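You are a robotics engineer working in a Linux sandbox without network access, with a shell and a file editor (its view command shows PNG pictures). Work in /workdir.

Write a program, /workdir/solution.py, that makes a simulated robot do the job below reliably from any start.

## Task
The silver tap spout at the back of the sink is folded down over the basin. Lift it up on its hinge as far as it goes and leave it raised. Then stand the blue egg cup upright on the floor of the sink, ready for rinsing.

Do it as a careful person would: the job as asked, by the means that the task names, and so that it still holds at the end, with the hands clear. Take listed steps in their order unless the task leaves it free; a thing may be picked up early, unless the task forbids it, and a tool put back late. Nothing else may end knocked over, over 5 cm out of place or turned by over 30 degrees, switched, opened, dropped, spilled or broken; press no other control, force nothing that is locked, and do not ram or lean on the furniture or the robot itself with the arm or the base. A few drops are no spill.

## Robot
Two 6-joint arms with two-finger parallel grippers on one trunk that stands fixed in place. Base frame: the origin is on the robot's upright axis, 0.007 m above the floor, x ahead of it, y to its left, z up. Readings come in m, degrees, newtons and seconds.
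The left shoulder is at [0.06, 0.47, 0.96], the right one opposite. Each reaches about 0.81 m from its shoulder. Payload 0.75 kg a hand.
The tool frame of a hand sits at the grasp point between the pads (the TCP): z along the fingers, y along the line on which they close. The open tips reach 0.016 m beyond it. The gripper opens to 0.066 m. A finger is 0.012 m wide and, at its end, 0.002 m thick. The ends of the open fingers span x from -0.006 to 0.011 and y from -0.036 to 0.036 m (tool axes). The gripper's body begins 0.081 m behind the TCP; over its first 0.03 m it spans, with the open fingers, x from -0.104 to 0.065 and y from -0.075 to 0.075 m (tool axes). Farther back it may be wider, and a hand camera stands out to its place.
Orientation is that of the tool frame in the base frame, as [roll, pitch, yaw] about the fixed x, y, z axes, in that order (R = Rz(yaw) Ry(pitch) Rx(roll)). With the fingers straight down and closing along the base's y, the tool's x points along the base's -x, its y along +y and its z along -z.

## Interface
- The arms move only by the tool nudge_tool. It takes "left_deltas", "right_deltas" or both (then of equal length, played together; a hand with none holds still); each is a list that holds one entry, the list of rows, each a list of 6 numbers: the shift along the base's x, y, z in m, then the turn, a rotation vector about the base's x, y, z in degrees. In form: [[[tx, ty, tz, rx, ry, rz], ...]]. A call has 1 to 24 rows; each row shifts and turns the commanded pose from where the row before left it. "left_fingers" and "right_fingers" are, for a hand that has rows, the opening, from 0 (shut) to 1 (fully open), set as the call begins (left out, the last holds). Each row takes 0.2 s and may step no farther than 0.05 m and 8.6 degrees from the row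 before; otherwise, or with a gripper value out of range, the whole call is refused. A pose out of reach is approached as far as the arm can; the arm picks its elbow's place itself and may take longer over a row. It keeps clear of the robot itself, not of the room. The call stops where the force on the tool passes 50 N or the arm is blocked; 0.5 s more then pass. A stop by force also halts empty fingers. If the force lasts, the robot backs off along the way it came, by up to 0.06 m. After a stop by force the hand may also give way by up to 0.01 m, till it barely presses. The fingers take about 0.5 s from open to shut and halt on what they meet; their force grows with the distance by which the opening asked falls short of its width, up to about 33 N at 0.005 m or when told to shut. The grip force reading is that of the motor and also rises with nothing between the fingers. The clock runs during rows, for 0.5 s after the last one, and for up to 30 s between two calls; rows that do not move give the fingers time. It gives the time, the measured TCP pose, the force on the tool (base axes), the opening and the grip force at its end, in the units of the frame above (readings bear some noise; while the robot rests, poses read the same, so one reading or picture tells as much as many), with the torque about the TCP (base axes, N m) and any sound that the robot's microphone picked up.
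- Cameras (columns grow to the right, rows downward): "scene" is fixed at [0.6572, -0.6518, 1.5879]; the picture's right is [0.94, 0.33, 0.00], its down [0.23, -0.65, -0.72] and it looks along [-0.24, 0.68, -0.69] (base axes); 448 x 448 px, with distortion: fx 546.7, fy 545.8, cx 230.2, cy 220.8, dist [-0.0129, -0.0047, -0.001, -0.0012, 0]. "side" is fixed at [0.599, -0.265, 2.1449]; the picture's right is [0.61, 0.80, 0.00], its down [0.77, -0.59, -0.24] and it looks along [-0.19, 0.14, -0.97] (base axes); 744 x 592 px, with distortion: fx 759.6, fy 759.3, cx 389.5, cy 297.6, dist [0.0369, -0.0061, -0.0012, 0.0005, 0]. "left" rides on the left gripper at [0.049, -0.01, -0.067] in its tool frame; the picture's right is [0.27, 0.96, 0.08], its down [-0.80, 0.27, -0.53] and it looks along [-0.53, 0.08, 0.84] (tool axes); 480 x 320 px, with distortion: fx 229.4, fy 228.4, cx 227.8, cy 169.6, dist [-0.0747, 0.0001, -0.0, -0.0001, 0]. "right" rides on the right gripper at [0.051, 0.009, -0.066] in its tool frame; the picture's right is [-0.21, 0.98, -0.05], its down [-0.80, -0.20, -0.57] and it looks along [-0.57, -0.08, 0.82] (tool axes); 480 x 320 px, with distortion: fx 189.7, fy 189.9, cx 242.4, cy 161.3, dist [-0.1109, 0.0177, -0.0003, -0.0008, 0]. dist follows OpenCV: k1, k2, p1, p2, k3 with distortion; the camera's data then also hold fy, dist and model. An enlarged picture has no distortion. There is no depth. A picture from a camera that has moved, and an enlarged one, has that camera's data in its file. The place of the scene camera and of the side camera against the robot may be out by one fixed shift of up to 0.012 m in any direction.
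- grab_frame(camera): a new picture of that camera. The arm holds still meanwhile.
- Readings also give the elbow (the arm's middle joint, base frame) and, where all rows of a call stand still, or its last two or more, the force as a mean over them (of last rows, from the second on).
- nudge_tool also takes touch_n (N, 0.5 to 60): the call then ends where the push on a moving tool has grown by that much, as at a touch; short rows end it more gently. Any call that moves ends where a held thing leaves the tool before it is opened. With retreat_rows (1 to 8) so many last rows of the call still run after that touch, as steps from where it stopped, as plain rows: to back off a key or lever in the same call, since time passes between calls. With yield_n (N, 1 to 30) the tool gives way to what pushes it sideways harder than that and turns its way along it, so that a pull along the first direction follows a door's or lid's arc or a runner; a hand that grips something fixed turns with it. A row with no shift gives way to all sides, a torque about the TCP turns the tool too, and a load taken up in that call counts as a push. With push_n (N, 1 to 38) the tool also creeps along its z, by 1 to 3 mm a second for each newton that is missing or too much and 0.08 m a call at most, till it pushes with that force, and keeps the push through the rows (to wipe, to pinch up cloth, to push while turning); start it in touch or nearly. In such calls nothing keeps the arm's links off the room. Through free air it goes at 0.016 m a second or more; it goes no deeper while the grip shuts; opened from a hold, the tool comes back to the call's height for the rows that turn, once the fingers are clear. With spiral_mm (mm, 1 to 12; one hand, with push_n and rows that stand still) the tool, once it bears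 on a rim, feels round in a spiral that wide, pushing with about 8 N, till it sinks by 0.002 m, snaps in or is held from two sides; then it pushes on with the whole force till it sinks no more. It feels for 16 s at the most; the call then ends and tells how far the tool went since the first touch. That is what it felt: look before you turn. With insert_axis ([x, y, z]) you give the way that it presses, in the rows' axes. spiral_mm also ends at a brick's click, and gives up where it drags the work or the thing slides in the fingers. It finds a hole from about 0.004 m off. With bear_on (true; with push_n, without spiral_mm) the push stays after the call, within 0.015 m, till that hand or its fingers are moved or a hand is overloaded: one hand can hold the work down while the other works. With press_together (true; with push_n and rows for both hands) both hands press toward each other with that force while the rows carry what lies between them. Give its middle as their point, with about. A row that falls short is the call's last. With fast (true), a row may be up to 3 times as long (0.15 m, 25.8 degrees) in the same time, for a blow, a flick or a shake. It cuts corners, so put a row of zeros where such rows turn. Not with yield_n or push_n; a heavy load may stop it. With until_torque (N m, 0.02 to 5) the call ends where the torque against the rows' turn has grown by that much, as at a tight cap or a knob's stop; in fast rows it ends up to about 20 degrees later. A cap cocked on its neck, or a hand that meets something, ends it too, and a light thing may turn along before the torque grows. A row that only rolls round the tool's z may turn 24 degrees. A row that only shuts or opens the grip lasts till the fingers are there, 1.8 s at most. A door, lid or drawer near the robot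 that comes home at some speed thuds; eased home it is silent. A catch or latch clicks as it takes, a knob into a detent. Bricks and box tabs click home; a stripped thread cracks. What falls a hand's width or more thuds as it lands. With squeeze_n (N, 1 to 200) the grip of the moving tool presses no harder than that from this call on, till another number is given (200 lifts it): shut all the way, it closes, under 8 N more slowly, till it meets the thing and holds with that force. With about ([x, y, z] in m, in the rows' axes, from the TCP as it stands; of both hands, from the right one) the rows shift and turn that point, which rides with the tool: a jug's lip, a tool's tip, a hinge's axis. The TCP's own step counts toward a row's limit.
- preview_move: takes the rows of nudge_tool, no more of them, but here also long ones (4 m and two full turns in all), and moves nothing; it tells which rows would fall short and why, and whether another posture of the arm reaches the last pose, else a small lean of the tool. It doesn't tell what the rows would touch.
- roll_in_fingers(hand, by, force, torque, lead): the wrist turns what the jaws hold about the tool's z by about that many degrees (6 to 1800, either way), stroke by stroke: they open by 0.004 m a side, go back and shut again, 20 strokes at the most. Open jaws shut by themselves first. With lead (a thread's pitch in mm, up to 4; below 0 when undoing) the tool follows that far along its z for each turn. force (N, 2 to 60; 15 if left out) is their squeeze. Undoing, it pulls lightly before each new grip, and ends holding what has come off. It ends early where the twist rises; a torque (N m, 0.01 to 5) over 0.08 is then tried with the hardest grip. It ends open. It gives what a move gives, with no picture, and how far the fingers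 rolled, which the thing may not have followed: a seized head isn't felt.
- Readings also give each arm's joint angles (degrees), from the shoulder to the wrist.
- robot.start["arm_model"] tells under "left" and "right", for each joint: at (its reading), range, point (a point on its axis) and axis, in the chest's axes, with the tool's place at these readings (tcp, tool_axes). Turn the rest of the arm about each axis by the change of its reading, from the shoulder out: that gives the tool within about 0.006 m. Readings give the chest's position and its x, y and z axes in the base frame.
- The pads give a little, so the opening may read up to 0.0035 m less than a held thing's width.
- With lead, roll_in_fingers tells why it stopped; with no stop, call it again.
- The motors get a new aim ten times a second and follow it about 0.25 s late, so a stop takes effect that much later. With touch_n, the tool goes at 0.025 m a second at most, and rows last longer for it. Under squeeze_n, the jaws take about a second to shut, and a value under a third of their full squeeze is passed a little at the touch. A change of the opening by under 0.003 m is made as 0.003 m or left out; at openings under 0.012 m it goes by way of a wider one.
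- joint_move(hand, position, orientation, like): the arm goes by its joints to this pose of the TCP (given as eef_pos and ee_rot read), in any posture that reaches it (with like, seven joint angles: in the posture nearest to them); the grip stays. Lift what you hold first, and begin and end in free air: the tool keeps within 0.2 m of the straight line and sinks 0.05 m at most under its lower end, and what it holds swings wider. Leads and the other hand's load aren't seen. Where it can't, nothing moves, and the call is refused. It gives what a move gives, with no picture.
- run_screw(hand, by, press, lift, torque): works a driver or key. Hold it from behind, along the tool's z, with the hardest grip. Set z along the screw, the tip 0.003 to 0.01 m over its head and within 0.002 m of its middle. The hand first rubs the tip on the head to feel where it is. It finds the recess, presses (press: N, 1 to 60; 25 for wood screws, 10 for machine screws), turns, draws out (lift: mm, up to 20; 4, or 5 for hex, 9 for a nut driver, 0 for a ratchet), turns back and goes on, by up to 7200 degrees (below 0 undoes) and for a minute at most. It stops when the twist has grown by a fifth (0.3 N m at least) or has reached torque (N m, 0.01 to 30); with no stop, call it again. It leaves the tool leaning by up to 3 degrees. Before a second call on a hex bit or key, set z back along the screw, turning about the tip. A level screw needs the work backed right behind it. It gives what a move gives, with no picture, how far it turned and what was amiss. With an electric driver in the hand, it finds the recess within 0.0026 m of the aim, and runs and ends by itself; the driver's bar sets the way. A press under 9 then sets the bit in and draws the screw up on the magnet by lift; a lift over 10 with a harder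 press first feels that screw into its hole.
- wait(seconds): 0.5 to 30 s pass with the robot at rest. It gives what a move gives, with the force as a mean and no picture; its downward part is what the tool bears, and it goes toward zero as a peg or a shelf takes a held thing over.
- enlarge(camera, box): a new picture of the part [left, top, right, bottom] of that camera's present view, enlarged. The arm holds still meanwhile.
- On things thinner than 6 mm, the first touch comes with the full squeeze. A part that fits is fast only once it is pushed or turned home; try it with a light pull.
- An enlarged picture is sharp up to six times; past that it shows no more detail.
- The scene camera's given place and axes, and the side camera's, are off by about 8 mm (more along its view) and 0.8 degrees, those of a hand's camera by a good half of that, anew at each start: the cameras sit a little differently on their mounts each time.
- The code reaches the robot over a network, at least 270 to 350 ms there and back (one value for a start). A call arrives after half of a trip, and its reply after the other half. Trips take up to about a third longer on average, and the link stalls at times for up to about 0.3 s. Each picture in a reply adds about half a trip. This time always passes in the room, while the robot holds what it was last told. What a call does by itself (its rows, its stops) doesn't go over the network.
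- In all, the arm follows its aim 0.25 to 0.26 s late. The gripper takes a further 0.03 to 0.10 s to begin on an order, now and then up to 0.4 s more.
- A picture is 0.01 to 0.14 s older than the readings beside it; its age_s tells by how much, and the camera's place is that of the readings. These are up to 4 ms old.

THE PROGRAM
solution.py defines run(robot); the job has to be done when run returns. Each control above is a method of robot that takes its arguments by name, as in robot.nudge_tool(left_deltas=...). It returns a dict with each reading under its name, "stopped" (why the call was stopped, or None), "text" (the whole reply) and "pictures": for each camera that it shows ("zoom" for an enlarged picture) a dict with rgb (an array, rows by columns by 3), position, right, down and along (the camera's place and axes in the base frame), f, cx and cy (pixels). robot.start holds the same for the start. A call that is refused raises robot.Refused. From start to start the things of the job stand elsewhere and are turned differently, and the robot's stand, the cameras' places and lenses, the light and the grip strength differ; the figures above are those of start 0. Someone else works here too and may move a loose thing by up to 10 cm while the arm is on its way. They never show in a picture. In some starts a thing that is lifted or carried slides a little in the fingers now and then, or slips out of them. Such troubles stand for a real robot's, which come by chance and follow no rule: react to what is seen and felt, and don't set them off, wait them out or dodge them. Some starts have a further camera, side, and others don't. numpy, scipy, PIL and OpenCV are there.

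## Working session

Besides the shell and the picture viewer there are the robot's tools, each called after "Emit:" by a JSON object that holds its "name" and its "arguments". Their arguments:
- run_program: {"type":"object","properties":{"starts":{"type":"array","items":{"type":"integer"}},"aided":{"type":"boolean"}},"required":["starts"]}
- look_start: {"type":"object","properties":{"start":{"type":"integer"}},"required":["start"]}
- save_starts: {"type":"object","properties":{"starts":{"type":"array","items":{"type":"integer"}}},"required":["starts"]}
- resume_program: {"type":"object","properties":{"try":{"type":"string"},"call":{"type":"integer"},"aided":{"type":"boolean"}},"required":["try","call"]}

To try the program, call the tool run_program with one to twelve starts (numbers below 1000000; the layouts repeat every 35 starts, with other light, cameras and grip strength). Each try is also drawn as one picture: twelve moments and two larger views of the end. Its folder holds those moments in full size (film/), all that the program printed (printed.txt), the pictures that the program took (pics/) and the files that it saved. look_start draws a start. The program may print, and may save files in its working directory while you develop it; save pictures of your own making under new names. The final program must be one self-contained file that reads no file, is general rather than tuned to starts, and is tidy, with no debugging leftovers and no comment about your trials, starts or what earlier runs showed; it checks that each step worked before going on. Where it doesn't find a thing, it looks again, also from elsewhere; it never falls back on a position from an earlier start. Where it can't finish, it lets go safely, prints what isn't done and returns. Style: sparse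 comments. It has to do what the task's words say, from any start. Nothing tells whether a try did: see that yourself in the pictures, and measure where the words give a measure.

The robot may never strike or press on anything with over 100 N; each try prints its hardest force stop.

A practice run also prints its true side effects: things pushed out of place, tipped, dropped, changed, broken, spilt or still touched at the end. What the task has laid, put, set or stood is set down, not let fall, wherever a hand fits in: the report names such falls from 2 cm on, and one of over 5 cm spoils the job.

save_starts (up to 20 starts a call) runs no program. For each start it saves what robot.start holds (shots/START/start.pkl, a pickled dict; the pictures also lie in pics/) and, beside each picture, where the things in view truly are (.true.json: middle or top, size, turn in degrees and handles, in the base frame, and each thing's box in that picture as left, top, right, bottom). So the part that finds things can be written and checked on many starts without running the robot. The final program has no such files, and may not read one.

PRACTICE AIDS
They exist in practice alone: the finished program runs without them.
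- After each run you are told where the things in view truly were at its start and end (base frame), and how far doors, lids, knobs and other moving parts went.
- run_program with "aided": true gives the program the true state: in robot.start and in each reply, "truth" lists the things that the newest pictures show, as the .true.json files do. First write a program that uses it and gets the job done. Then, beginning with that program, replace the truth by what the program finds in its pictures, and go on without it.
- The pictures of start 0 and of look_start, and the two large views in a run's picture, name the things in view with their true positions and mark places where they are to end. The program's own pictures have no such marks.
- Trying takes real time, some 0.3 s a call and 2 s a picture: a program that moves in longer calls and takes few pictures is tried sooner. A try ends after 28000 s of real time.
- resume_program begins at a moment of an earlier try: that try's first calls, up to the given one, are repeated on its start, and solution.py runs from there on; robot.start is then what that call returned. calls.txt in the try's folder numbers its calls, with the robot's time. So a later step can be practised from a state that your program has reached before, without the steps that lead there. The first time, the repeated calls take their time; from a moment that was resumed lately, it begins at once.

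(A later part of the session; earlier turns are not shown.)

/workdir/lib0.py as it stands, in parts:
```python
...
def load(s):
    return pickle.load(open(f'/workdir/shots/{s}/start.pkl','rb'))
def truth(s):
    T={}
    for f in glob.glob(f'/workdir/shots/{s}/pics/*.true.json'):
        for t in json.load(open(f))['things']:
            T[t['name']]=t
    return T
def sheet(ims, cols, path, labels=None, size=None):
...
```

View /workdir/v/a.png

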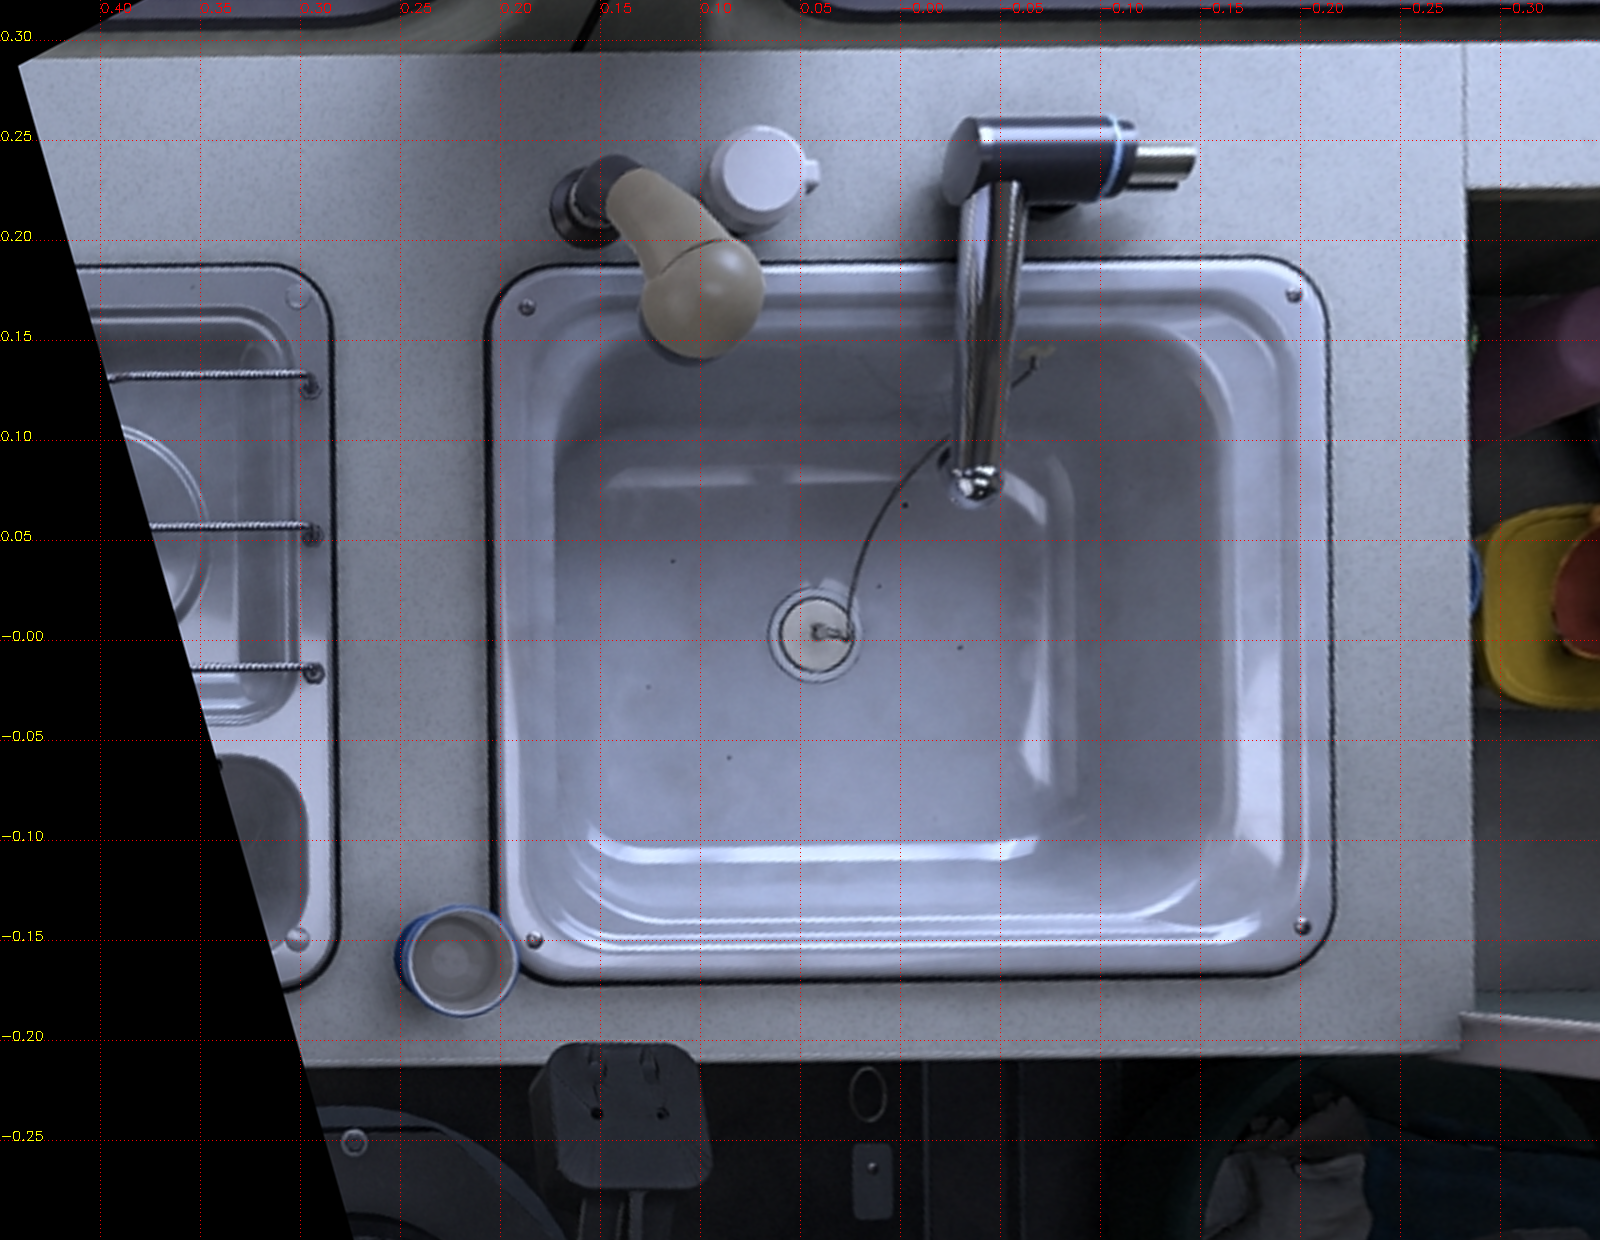

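```bash
cd /workdir
cat > explore_common.py <<'E'
import numpy as np, pickle, time
from scipy.spatial.transform import Rotation as Rot
np.set_printoptions(precision=4,suppress=True,linewidth=200)
def Rz(a):
    c,s=np.cos(a),np.sin(a); return np.array([[c,-s,0],[s,c,0],[0,0,1.]])
def proj(pic,P):
    P=np.asarray(P,float)
    R=np.array([pic['right'],pic['down'],pic['along']])
    q=(P-np.array(pic['position']))@R.T
    return np.stack([pic['f']*q[...,0]/q[...,2]+pic['cx'],pic['f']*q[...,1]/q[...,2]+pic['cy']],-1)
def toolR(heading,tilt):
    return Rz(np.radians(heading))@Rot.from_euler('y',-tilt,degrees=True).as_matrix()@np.diag([-1.,1,-1])
class Arm:
    def __init__(s,robot,side):
        s.r=robot;s.side=side;s.last=robot.start;s.p,s.R=s.meas();s.log=[]
    def meas(s):
        return np.array(s.last[s.side+'_eef_pos']),Rot.from_euler('xyz',s.last[s.side+'_ee_rot'],degrees=True).as_matrix()
    def go(s,p,R=None,step=0.03,turn=6,hold=0,**kw):
        R=s.R if R is None else R
        d=np.array(p)-s.p;w=Rot.from_matrix(R@s.R.T).as_rotvec(degrees=True)
        n=int(max(1,np.ceil(np.linalg.norm(d)/step),np.ceil(np.linalg.norm(w)/turn)))
        rows=[[*map(float,d/n),*map(float,w/n)]]*n+[[0.]*6]*hold
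        if 'fingers' in kw: kw[s.side+'_fingers']=kw.pop('fingers')
        for i in range(0,len(rows),24):
            s.last=s.r.nudge_tool(**{s.side+'_deltas':[rows[i:i+24]]},**kw)
        s.p=np.array(p,float);s.R=R
        m,Rm=s.meas()
        print('t',s.last['clock'],'cmd',s.p,'err',(m-s.p)*1000,Rot.from_matrix(Rm@R.T).as_rotvec(degrees=True).round(1),'F',s.last[s.side+'_ft_force'],'w',s.last[s.side+'_grip_width'],s.last[s.side+'_grasp_force'],'q',s.last[s.side+'_joint angles'],s.last['stopped'],list(s.last.get('pictures',{})))
        return s.last
    def snap(s,tag,cam=None):
        r=s.r.grab_frame(camera=cam or s.side); s.log.append((tag,{k:v for k,v in s.last.items() if k!='pictures'},r)); return r
def sinkpose(truth):
    T={t['name']:t for t in (truth['things'] if isinstance(truth,dict) else truth)}
    return np.array(T['sink']['top']),T['sink']['yaw']+90,T
E
cat explore_common.py > solution.py; cat >> solution.py <<'E'
def run(robot):
    print(robot.start.keys()); print(robot.start['truth'])
    o,yaw,T=sinkpose(robot.start['truth'])
    W=lambda p:o+Rz(np.radians(yaw))@np.array(p)
    a=Arm(robot,'right')
    for cam in ('scene','side'):
        if cam not in robot.start['pictures']: continue
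        pic=robot.start['pictures'][cam]
        for nm,c,h in (('tap',W([.15,-.04,.14]),.12),('cup',np.array(T['egg cup']['centre']),.06),('sink',W([0,0.03,.11]),.3)):
            u=proj(pic,c);r=h*pic['f']/np.linalg.norm(c-pic['position'])
            H,Wd=pic['rgb'].shape[:2]
            box=[int(max(0,u[0]-r)),int(max(0,u[1]-r)),int(min(Wd,u[0]+r)),int(min(H,u[1]+r))]
            z=robot.enlarge(camera=cam,box=box); a.log.append((cam+'_'+nm,None,z))
            print(box,z['text'],z.keys(),{k:(v if k!='rgb' else v.shape) for k,v in z['pictures']['zoom'].items()})
    r=a.go(a.p); print(r['text'])
    a.go(a.p);a.go(a.p)
    l=Arm(robot,'left'); l.go([0.3,0.4,1.12])
    poses=[([-.15,-.05,.33],20,0),([-.1,-.02,.30],30,0),([-.05,0,.25],30,10),([-.03,-.03,.22],0,30),([0.0,-.03,.19],0,35),([0.02,-.03,.17],0,35),([0.0,-.05,.17],20,60),([0.02,-.09,.18],60,45),([-.05,0,.25],60,30),([-.17,.12,.26],60,35),([-.17,.12,.26],60,0),([-.05,0,.25],30,10),([-.02,.07,.15],70,35),([-.02,.07,.08],70,35),([-.05,0,.25],30,10)]
    for p,h,t in poses:
        a.go(W(p),toolR(h+yaw,t),hold=2)
        r=a.snap('pose')
    print(r['text'],r.keys())
    z=robot.enlarge(camera='right',box=[0,0,480,320]); a.log.append(('rz',None,z))
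    print({k:(v if k!='rgb' else v.shape) for k,v in z['pictures']['zoom'].items()})
    z=robot.enlarge(camera='right',box=[140,60,340,260]); a.log.append(('rz',None,z))
    print({k:(v if k!='rgb' else v.shape) for k,v in z['pictures']['zoom'].items()})
    a.go(a.p,fingers=0,hold=3);a.snap('shut')
    a.go(W([-.03,-.0,.2]),toolR(yaw,0),fingers=1,hold=3);a.snap('open')
    pic=robot.start['pictures']['scene'];u=proj(pic,a.p+[0,0,.07]);r=90
    z=robot.enlarge(camera='scene',box=[int(u[0]-r),int(max(0,u[1]-r)),int(u[0]+r),int(u[1]+r)]); a.log.append(('hand',a.last,z))
    print(robot.preview_move(right_deltas=[[[0.1,0,0,0,0,0],[0.3,0,0,0,0,0]]]))
    pickle.dump(a.log,open('log.pkl','wb'))
E
```

```text
(no output)
```

Emit:
{"name": "run_program", "arguments": {"starts": [5], "aided": true}}

```text
start 5: the program ran to its end; ended at 55 s after 48 calls; force stops 0; side effects: none; picture: runs/004_start5/film.png
truly, at the start (base frame, m): tap spout middle [0.665, -0.108, 0.892], turned to 52.0 degrees (shut 0.0, open 52.0); egg cup middle [0.373, 0.142, 0.9], turned -130.0 degrees; sink top [0.54, -0.085, 0.752], turned -86.0 degrees; right igniter button middle [0.427, 0.301, 0.865], slid to -0.0 (shut 0.0, open 0.003); right hob knob middle [0.406, 0.335, 0.865], turned to 0.0 degrees (shut 0.0, open 150.0); hand shower middle [0.693, 0.059, 0.92], turned -86.0 degrees
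truly, at the end (base frame, m): tap spout middle [0.665, -0.108, 0.892], turned to 52.0 degrees (shut 0.0, open 52.0); egg cup middle [0.373, 0.142, 0.9], turned -130.0 degrees; sink top [0.54, -0.085, 0.752], turned -86.0 degrees; plug chain middle [0.626, -0.132, 0.776]; sink plug middle [0.551, -0.09, 0.761], turned -111.0 degrees; tap knob middle [0.761, -0.173, 0.895], turned to -0.0 degrees (shut 0.0, open 90.0); cutlery drawer middle [0.487, -0.101, 0.671], slid to 0.0 (shut 0.0, open 0.31); shower valve knob middle [0.744, 0.004, 0.892], turned to 0.0 degrees (shut 0.0, open 90.0); hand shower middle [0.693, 0.059, 0.92], turned -86.0 degrees; right hob knob middle [0.406, 0.335, 0.865], turned to 0.0 degrees (shut 0.0, open 150.0); left hob knob middle [0.394, 0.509, 0.865], turned to 0.0 degrees (shut 0.0, open 150.0); right igniter button middle [0.427, 0.301, 0.865], slid to -0.0 (shut 0.0, open 0.003); left igniter button middle [0.409, 0.546, 0.865], slid to -0.0 (shut 0.0, open 0.003); pan support middle [0.55, 0.433, 0.89], turned -86.0 degrees; wire clip middle [0.496, 0.491, 0.862], turned -86.0 degrees; beaker middle [0.605, -0.415, 0.688], turned -86.0 degrees
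truly, parts that move: tap spout turns from 0 (shut) to 52 (open) degrees: 52 at the start, 52 to 52 on the way, 52 at the end; right igniter button slides from 0 (shut) to 3 (open) mm: -0 at the start, -0 to -0 on the way, -0 at the end; right hob knob turns from 0 (shut) to 150 (open) degrees: 0 at the start, 0 to 0 on the way, 0 at the end; left hob knob turns from 0 (shut) to 150 (open) degrees: 0 at the start, 0 to 0 on the way, 0 at the end; left igniter button slides from 0 (shut) to 3 (open) mm: -0 at the start, -0 to -0 on the way, -0 at the end; tap knob turns from 0 (shut) to 90 (open) degrees: -0 at the start, -0 to -0 on the way, -0 at the end; cutlery drawer slides from 0 (shut) to 310 (open) mm: 0 at the start, 0 to 0 on the way, 0 at the end; shower valve knob turns from 0 (shut) to 90 (open) degrees: 0 at the start, 0 to 0 on the way, 0 at the end
, 0.142, 0.9], 'size': [0.05, 0.05, 0.063], 'yaw': -130.0, 'tilt': 0, 'foot_top_z': [0.868, 0.931]}, {'name': 'sink', 'top': [0.54, -0.085, 0.752], 'size': [0.27, 0.22], 'yaw': -86.0}, {'name': 'plug chain', 'centre': [0.626, -0.132, 0.776], 'corners': [[0.676, -0.156, 0.845], [0.548, -0.099, 0.767], [0.547, -0.101, 0.765], [0.676, -0.157, 0.841]], 'top_z': 0.845}, {'name': 'sink plug', 'centre': [0.551, -0.09, 0.761], 'size': [0.039, 0.039, 0.031], 'yaw': -111.0, 'tilt': 0, 'foot_top_z': [0.745, 0.776]}, {'name': 'tap knob', 'centre': [0.761, -0.173, 0.895], 'handles': [[0.76, -0.181, 0.896]], 'moves': 'turns', 'axis': [-0.07, 1.0, 0.0], 'pivot': [0.76, -0.125, 0.893], 'now': -0.0, 'shut_open': [0.0, 90.0]}, {'name': 'cutlery drawer', 'centre': [0.487, -0.101, 0.671], 'handles': [[0.314, -0.114, 0.696]], 'moves': 'slides', 'axis': [-1.0, -0.07, 0.0], 'now': 0.0, 'shut_open': [0.0, 0.31]}, {'name': 'shower valve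 knob', 'centre': [0.744, 0.004, 0.892], 'handles': [[0.744, 0.006, 0.892]], 'moves': 'turns', 'axis': [0.0, 0.0, 1.0], 'pivot': [0.744, 0.006, 0.868], 'now': 0.0, 'shut_open': [0.0, 90.0]}, {'name': 'hand shower', 'centre': [0.693, 0.059, 0.92], 'size': [0.066, 0.118, 0.15], 'yaw': -86.0, 'tilt': 1, 'foot_top_z': [0.843, 0.996]}, {'name': 'right hob knob', 'centre': [0.406, 0.335, 0.865], 'handles': [[0.405, 0.335, 0.866]], 'moves': 'turns', 'axis': [-0.53, -0.04, 0.85], 'pivot': [0.412, 0.335, 0.855], 'now': 0.0, 'shut_open': [0.0, 150.0]}, {'name': 'left hob knob', 'centre': [0.394, 0.509, 0.865], 'handles': [[0.393, 0.509, 0.866]], 'moves': 'turns', 'axis': [-0.53, -0.04, 0.85], 'pivot': [0.4, 0.51, 0.855], 'now': 0.0, 'shut_open': [0.0, 150.0]}, {'name': 'right igniter button', 'centre': [0.427, 0.301, 0.865], 'handles': [[0.425, 0.3, 0.867]], 'moves': 'slides', 'axis': [0.53, 0.04, -0.85], 'now': -0.0, 'shut_open': [0.0, 0.003]}, {'name': 'left igniter button', 'centre': [0.409, 0.546, 0.865], 'handles': [[0.408, 0.546, 0.867]], 'moves': 'slides', 'axis': [0.53, 0.04, -0.85], 'now': -0.0, 'shut_open': [0.0, 0.003]}, {'name': 'pan support', 'centre': [0.55, 0.433, 0.89], 'size': [0.455, 0.2, 0.026], 'yaw': -86.0, 'tilt': 0, 'foot_top_z': [0.877, 0.903]}, {'name': 'wire clip', 'centre': [0.496, 0.491, 0.862], 'size': [0.044, 0.034, 0.003], 'yaw': -86.0, 'tilt': 0, 'foot_top_z': [0.86, 0.863]}, {'name': 'beaker', 'centre': [0.605, -0.415, 0.688], 'size': [0.072, 0.07, 0.1], 'yaw': -86.0, 'tilt': 0, 'foot_top_z': [0.638, 0.738]}], 'pictures': {}}
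```

```bash
cd /workdir; ls runs/004_start5 runs/004_start5/*/ | head -70 | tr '\n' ' '; cut -c1-700 runs/004_start5/printed.txt | sed -n '1p;3,4p;9,200p' | cut -c1-600
```

```text
runs/004_start5: calls.txt film film.png log.pkl pics printed.txt solution.py  runs/004_start5/film/: 00_0s.png 01_6s.png 02_11s.png 03_16s.png 04_21s.png 05_28s.png 06_28s.png 07_33s.png 08_38s.png 09_43s.png 10_50s.png 11_55s.png  runs/004_start5/pics/: 000_left.json 000_left.png 000_right.json 000_right.png 000_scene.json 000_scene.png 000_side.json 000_side.png 001_zoom.json 001_zoom.png 002_zoom.json 002_zoom.png 003_zoom.json 003_zoom.png 004_zoom.json 004_zoom.png 005_zoom.json 005_zoom.png 006_zoom.json 006_zoom.png 014_right.json 014_right.png 016_right.json 016_right.png 018_right.json 018_right.png 021_right.json 021_right.png 023_right.json 023_right.png 026_right.json 026_right.png 028_right.json 028_right.png 031_right.json 031_right.png 033_right.json 033_right.png 035_right.json 035_right.png 038_right.json 038_right.png 041_right.json 041_right.png 043_right.json 043_right.png dict_keys(['stopped', 'text', 'clock', 'left_eef_pos', 'left_ee_rot', 'left_ft_force', 'left_torque', 'left_grip_width', 'left_grasp_force', 'left_joint angles', 'left_elbow', 'right_eef_pos', 'right_ee_rot', 'right_ft_force', 'right_torque', 'right_grip_width', 'right_grasp_force', 'right_joint angles', 'right_elbow', 'chest position', 'chest axes', 'truth', 'pictures', 'arm_model'])
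[4, 190, 160, 346] 2.86 times; it has an f, cx and cy of its own dict_keys(['stopped', 'text', '2.86 times; it has an f, cx and cy of its own', 'truth', 'pictures']) {'position': array([0.5824, 0.627 , 1.4565]), 'right': array([-0.9893,  0.146 ,  0.    ]), 'down': array([ 0.0792,  0.5367, -0.8401]), 'along': array([-0.1226, -0.8311, -0.5425]), 'f': 1750.2, 'cx': 642.3, 'cy': 60.3, 'age_s': 0.046, 'rgb': (448, 448, 3)}
[294, 322, 390, 418] 4.66 times; it has an f, cx and cy of its own dict_keys(['stopped', 'text', '4.66 times; it has an f, cx and cy of its own', 'truth', 'pictures']) {'position': array([0.5824, 0.627 , 1.4565]), 'right': array([-0.9893,  0.146 ,  0.    ]), 'down': array([ 0.0792,  0.5367, -0.8401]), 'along': array([-0.1226, -0.8311, -0.5425]), 'f': 2848.2, 'cx': -304.7, 'cy': -519.1, 'age_s': 0.018, 'rgb': (448, 448, 3)}
t 3.7 cmd [ 0.2973 -0.1933  1.1427] err [-0.1  0.   0. ] [0. 0. 0.] F [1.0, 1.3, 1.7] w 0.0659 0.1 q [49.4, 4.0, 0.0, 69.1, 0.0, 107.6, 49.3] None []
clock: 3.7
left_eef_pos: [0.2814, 0.073, 1.0812]
left_ee_rot: [179.4, -0.2, 179.9]
left_ft_force: [7.2, -11.2, 9.1]
left_mean force: [7.1, -11.33, 9.77]
left_torque: [0.31, 0.31, -0.05]
left_grip_width: 0.0659
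left_grasp_force: 0.1
left_joint angles: [60.9, 21.0, 0.0, 57.0, 0.0, 102.6, 60.7]
left_elbow: [0.139, 0.3281, 1.2188]
right_eef_pos: [0.2972, -0.1933, 1.1427]
right_ee_rot: [-179.4, -0.4, -180.0]
right_ft_force: [1.0, 1.3, 1.7]
right_mean force: [0.95, 1.22, 2.43]
right_torque: [-0.18, 0.05, -0.02]
right_grip_width: 0.0659
right_grasp_force: 0.1
right_joint angles: [49.4, 4.0, 0.0, 69.1, 0.0, 107.6, 49.3]
right_elbow: [0.1119, -0.409, 1.2551]
right joints allow a turn about the tool's z of: [120.0, -220.0]
chest position: [0.0001, -0.0, 0.9599]
chest axes: [[1.0, 0.0, 0.0], [0.0, 1.0, 0.0], [0.0, 0.0, 1.0]]
t 4.8 cmd [ 0.2973 -0.1933  1.1427] err [-0.1  0.   0. ] [0. 0. 0.] F [1.6, 0.5, 2.1] w 0.0659 0.0 q [49.4, 4.0, 0.0, 69.1, 0.0, 107.6, 49.3] None []
t 5.8 cmd [ 0.2973 -0.1933  1.1427] err [-0.1  0.   0. ] [0. 0. 0.] F [0.4, 1.6, 2.8] w 0.0659 0.1 q [49.4, 4.0, 0.0, 69.1, 0.0, 107.6, 49.3] None []
t 8.9 cmd [0.3  0.4  1.12] err [ 3.2 -2.   2.3] [-0.8  0.3  0. ] F [13.6, -3.8, 7.7] w 0.0659 0.1 q [16.2, -18.4, 0.0, 97.2, 0.4, 101.9, 16.1] None []
t 11.1 cmd [ 0.3939 -0.1453  1.082 ] err [-3.1532 -2.4583  0.6   ] [ 0.3  0.6 -0. ] F [-15.6, -14.1, -9.8] w 0.0659 0.0 q [44.0, 22.6, 0.0, 54.2, 0.7, 103.4, 20.0] None []
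t 13.4 cmd [ 0.4416 -0.1119  1.052 ] err [-3.1387 -0.4731  0.1   ] [ 0.4  0.5 -0.1] F [-22.1, -20.0, -13.6] w 0.0659 0.1 q [43.1, 39.9, 0.0, 30.6, 0.7, 109.6, 9.4] None []
t 15.8 cmd [ 0.4901 -0.0885  1.002 ] err [-3.1218 -0.1122  2.3   ] [0.7 0.6 0.4] F [-2.1, -0.3, 4.1] w 0.0659 0.1 q [41.9, 41.5, 0.0, 37.7, -0.4, 90.9, 7.6] None []
t 18.7 cmd [ 0.5122 -0.117   0.972 ] err [ -0.6658  -3.4804 -21.7   ] [-1.1  1.7  0.3] F [14.2, 12.7, -1.7] w 0.0659 0.2 q [44.0, 30.5, 0.0, 71.4, -21.6, 58.2, 47.8] None []
t 20.8 cmd [ 0.5421 -0.1149  0.942 ] err [-3.3927 -1.4731  2.3   ] [0.6 0.  0.5] F [-0.1, 0.3, 4.5] w 0.0659 0.1 q [43.2, 32.1, 0.0, 72.3, -27.4, 50.1, 51.9] None []
t 22.7 cmd [ 0.562  -0.1135  0.922 ] err [-6.444  -4.5682 -2.5   ] [-0.   0.4  0.3] F [-16.4, -14.1, 0.0] w 0.0659 0.0 q [41.9, 36.3, 0.0, 69.6, -27.3, 48.8, 51.0] None []
t 25.7 cmd [ 0.5435 -0.1349  0.922 ] err [ -3.3878  -2.1218 -19.6   ] [-1.   1.6  0.8] F [12.0, 11.0, -8.9] w 0.0659 0.0 q [38.8, 26.9, 0.0, 103.1, -120.3, 14.0, 128.4] None []
t 27.7 cmd [ 0.5662 -0.1734  0.932 ] err [-25.6294  26.3856 -33.6   ] [  6.6  -5.6 -30.9] F [-1.7, 3.0, -8.3] w 0.0659 0.1 q [34.2, 25.8, 0.0, 102.8, -156.9, 2.1, 157.7] None []
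t 29.3 cmd [ 0.4901 -0.0885  1.002 ] err [  50.5782  -57.8122 -102.1   ] [ 17.7 -15.8 -29.9] F [-1.0, 2.3, -8.1] w 0.0659 0.1 q [34.2, 25.6, 0.0, 102.7, -161.3, 1.8, 161.4] None []
t 32.4 cmd [0.362  0.0228 1.012 ] err [ 54.3567 -57.3491 -93.8   ] [ 18.9 -14.7 -30.1] F [8.5, 8.5, -6.5] w 0.0659 0.0 q [57.5, 22.7, 0.0, 107.0, -107.3, 20.3, 122.2] None []
t 35.3 cmd [0.362  0.0228 1.012 ] err [ 54.2567 -58.2491 -76.5   ] [ 13.5 -29.9 -22.1] F [-9.5, -17.2, -1.5] w 0.0659 0.0 q [58.5, 28.6, 0.0, 79.1, -29.2, 52.1, 31.2] None []
t 38.3 cmd [ 0.4901 -0.0885  1.002 ] err [ 50.8782 -57.1122 -77.2   ] [ -0.2 -30.4 -25.2] F [-9.0, -8.6, 2.4] w 0.0659 0.2 q [43.9, 32.3, 0.0, 77.8, -40.2, 50.4, 55.5] None []
t 41.0 cmd [ 0.5152 -0.0166  0.902 ] err [ 46.2342 -74.1344 -43.4   ] [ 15.6 -11.  -41.7] F [-1.1, 1.4, 2.0] w 0.0659 0.0 q [38.7, 37.9, 0.0, 89.9, -103.9, 5.2, 108.3] None []
t 43.3 cmd [ 0.5152 -0.0166  0.832 ] err [ 41.9342 -78.0344 -48.5   ] [ 15.  -10.7 -41.3] F [-8.9, -5.1, 7.8] w 0.0659 0.2 q [38.5, 46.6, 0.0, 90.2, -154.7, 10.6, 159.0] None []
t 46.9 cmd [ 0.4901 -0.0885  1.002 ] err [ 46.1782 -77.7122 -57.    ] [-10.8 -27.2 -34.5] F [-9.4, -8.8, -3.0] w 0.0659 0.1 q [44.3, 36.2, 0.0, 65.8, -37.9, 70.5, 54.6] None []
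taken dict_keys(['stopped', 'text', 'taken', 'truth', 'pictures'])
{'position': array([ 0.4541, -0.1323,  0.9665]), 'right': array([ 0.3037,  0.947 , -0.1047]), 'down': array([0.2626, 0.0225, 0.9646]), 'along': array([ 0.9159, -0.3204, -0.2419]), 'f': 177.5, 'cx': 231.6, 'cy': 158.2, 'age_s': 0.035, 'rgb': (320, 480, 3)}
{'position': array([ 0.4541, -0.1323,  0.9665]), 'right': array([ 0.3037,  0.947 , -0.1047]), 'down': array([0.2626, 0.0225, 0.9646]), 'along': array([ 0.9159, -0.3204, -0.2419]), 'f': 289.5, 'cx': 223.6, 'cy': 156.6, 'age_s': 0.037, 'rgb': (320, 480, 3)}
t 50.4 cmd [ 0.4901 -0.0885  1.002 ] err [ 45.9782 -77.0122 -56.7   ] [-10.8 -27.4 -34.6] F [1.1, 0.2, -0.2] w 0.0 26.0 q [44.4, 36.2, 0.0, 65.8, -38.0, 70.5, 54.8] None []
t 53.4 cmd [ 0.5101 -0.0871  0.952 ] err [ 39.2269 -75.0073 -37.6   ] [-25.6 -22.9 -23.5] F [-8.8, -8.9, 0.7] w 0.0659 0.1 q [43.0, 65.5, 0.0, 15.1, -34.4, 105.3, 55.6] None []
{'stopped': None, 'text': 'right hand would fall short: row 1, 2 (row 1: the arm is stretched; short by 0.099 m and 0.0 degrees; no clear posture reaches the last pose from here)', 'right hand would fall short': 'row 1, 2 (row 1: the arm is stretched; short by 0.099 m and 0.0 degrees; no clear posture reaches the last pose from here)', 'truth': [{'name': 'tap spout', 'centre': [0.665, -0.108, 0.892], 'handles': [[0.659, -0.108, 0.893]], 'moves': 'turns', 'axis': [0.07, -1.0, 0.0], 'pivot': [0.76, -0.125, 0.893], 'now': 52.0, 'shut_open': [0.0, 52.0]}, {'name': 'egg cup', 'centre': [0.373, 0.14
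```

```bash
cd /workdir; cat runs/004_start5/calls.txt | cut -c1-200 | sed -n 24,34p; python3 -c "
from lib0 import *
L=pickle.load(open('runs/004_start5/log.pkl','rb'))
for t,l,r in L:
    if l: print({k:v for k,v in l.items() if not k.startswith(('left_','right_','chest','truth','text','pict'))})
P=[list(r['pictures'].values())[0]['rgb'] for t,l,r in L]
sheet([P[0],P[1],P[3],P[4],P[-1]],3,'v/a.png')
sheet(P[6:25],4,'v/b.png',range(6,25))
print([p.shape for p in P[:6]])
"
```

```text
24 26.1 s grab_frame
25 27.7 s nudge_tool
26 28.0 s grab_frame
27 29.3 s nudge_tool
28 29.6 s grab_frame
29 32.4 s nudge_tool
30 32.8 s grab_frame
31 35.3 s nudge_tool
32 35.7 s grab_frame
33 38.3 s nudge_tool
34 38.6 s grab_frame
{'stopped': None, 'clock': 11.1, "right joints allow a turn about the tool's z of": [150.0, -190.0]}
{'stopped': None, 'clock': 13.4, "right joints allow a turn about the tool's z of": [160.0, -180.0]}
{'stopped': None, 'clock': 15.8, "right joints allow a turn about the tool's z of": [160.0, -180.0]}
{'stopped': None, 'clock': 18.7, "right joints allow a turn about the tool's z of": [120.0, -220.0]}
{'stopped': None, 'clock': 20.8, "right joints allow a turn about the tool's z of": [120.0, -220.0]}
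{'stopped': None, 'clock': 22.7, "right joints allow a turn about the tool's z of": [120.0, -220.0]}
{'stopped': None, 'clock': 25.7, "right joints allow a turn about the tool's z of": [50.0, -300.0]}
{'stopped': None, 'clock': 27.7, 'right hand out of reach, approached as far as the arm can': 'row 3 (row 3: joint 4, 6 at its end (1 is at the shoulder); short by 0.006 m and 5.0 degrees)', "right joints allow a turn about the tool's z of": [20.0, -350.0]}
{'stopped': None, 'clock': 29.3, 'right hand out of reach, approached as far as the arm can': "row 1 (row 1: the arm can't take that pose from this posture; short by 0.023 m and 3.0 degrees)", "right joints allow a turn about the tool's z of": [40.0, -350.0]}
{'stopped': None, 'clock': 32.4, "right joints allow a turn about the tool's z of": [50.0, -300.0]}
{'stopped': None, 'clock': 35.3, "right joints allow a turn about the tool's z of": [140.0, -200.0]}
{'stopped': None, 'clock': 38.3, "right joints allow a turn about the tool's z of": [120.0, -230.0]}
{'stopped': None, 'clock': 41.0, 'right hand out of reach, approached as far as the arm can': "row 6 (row 6: the arm can't take that pose from this posture; short by 0.005 m and 2.0 degrees)", "right joints allow a turn about the tool's z of": [70.0, -290.0]}
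{'stopped': None, 'clock': 43.3, "right joints allow a turn about the tool's z of": [20.0, -330.0]}
{'stopped': None, 'clock': 46.9, "right joints allow a turn about the tool's z of": [120.0, -230.0]}
{'stopped': None, 'clock': 50.4, "right joints allow a turn about the tool's z of": [120.0, -230.0]}
{'stopped': None, 'clock': 53.4, 'right hand out of reach, approached as far as the arm can': 'row 5 (row 5: the arm is stretched; short by 0.004 m and 2.0 degrees)', "right joints allow a turn about the tool's z of": [120.0, -230.0]}
{'stopped': None, 'clock': 53.4, 'right hand out of reach, approached as far as the arm can': 'row 5 (row 5: the arm is stretched; short by 0.004 m and 2.0 degrees)', "right joints allow a turn about the tool's z of": [120.0, -230.0]}
[(448, 448, 3), (448, 448, 3), (448, 448, 3), (590, 744, 3), (590, 744, 3), (590, 744, 3)]
```

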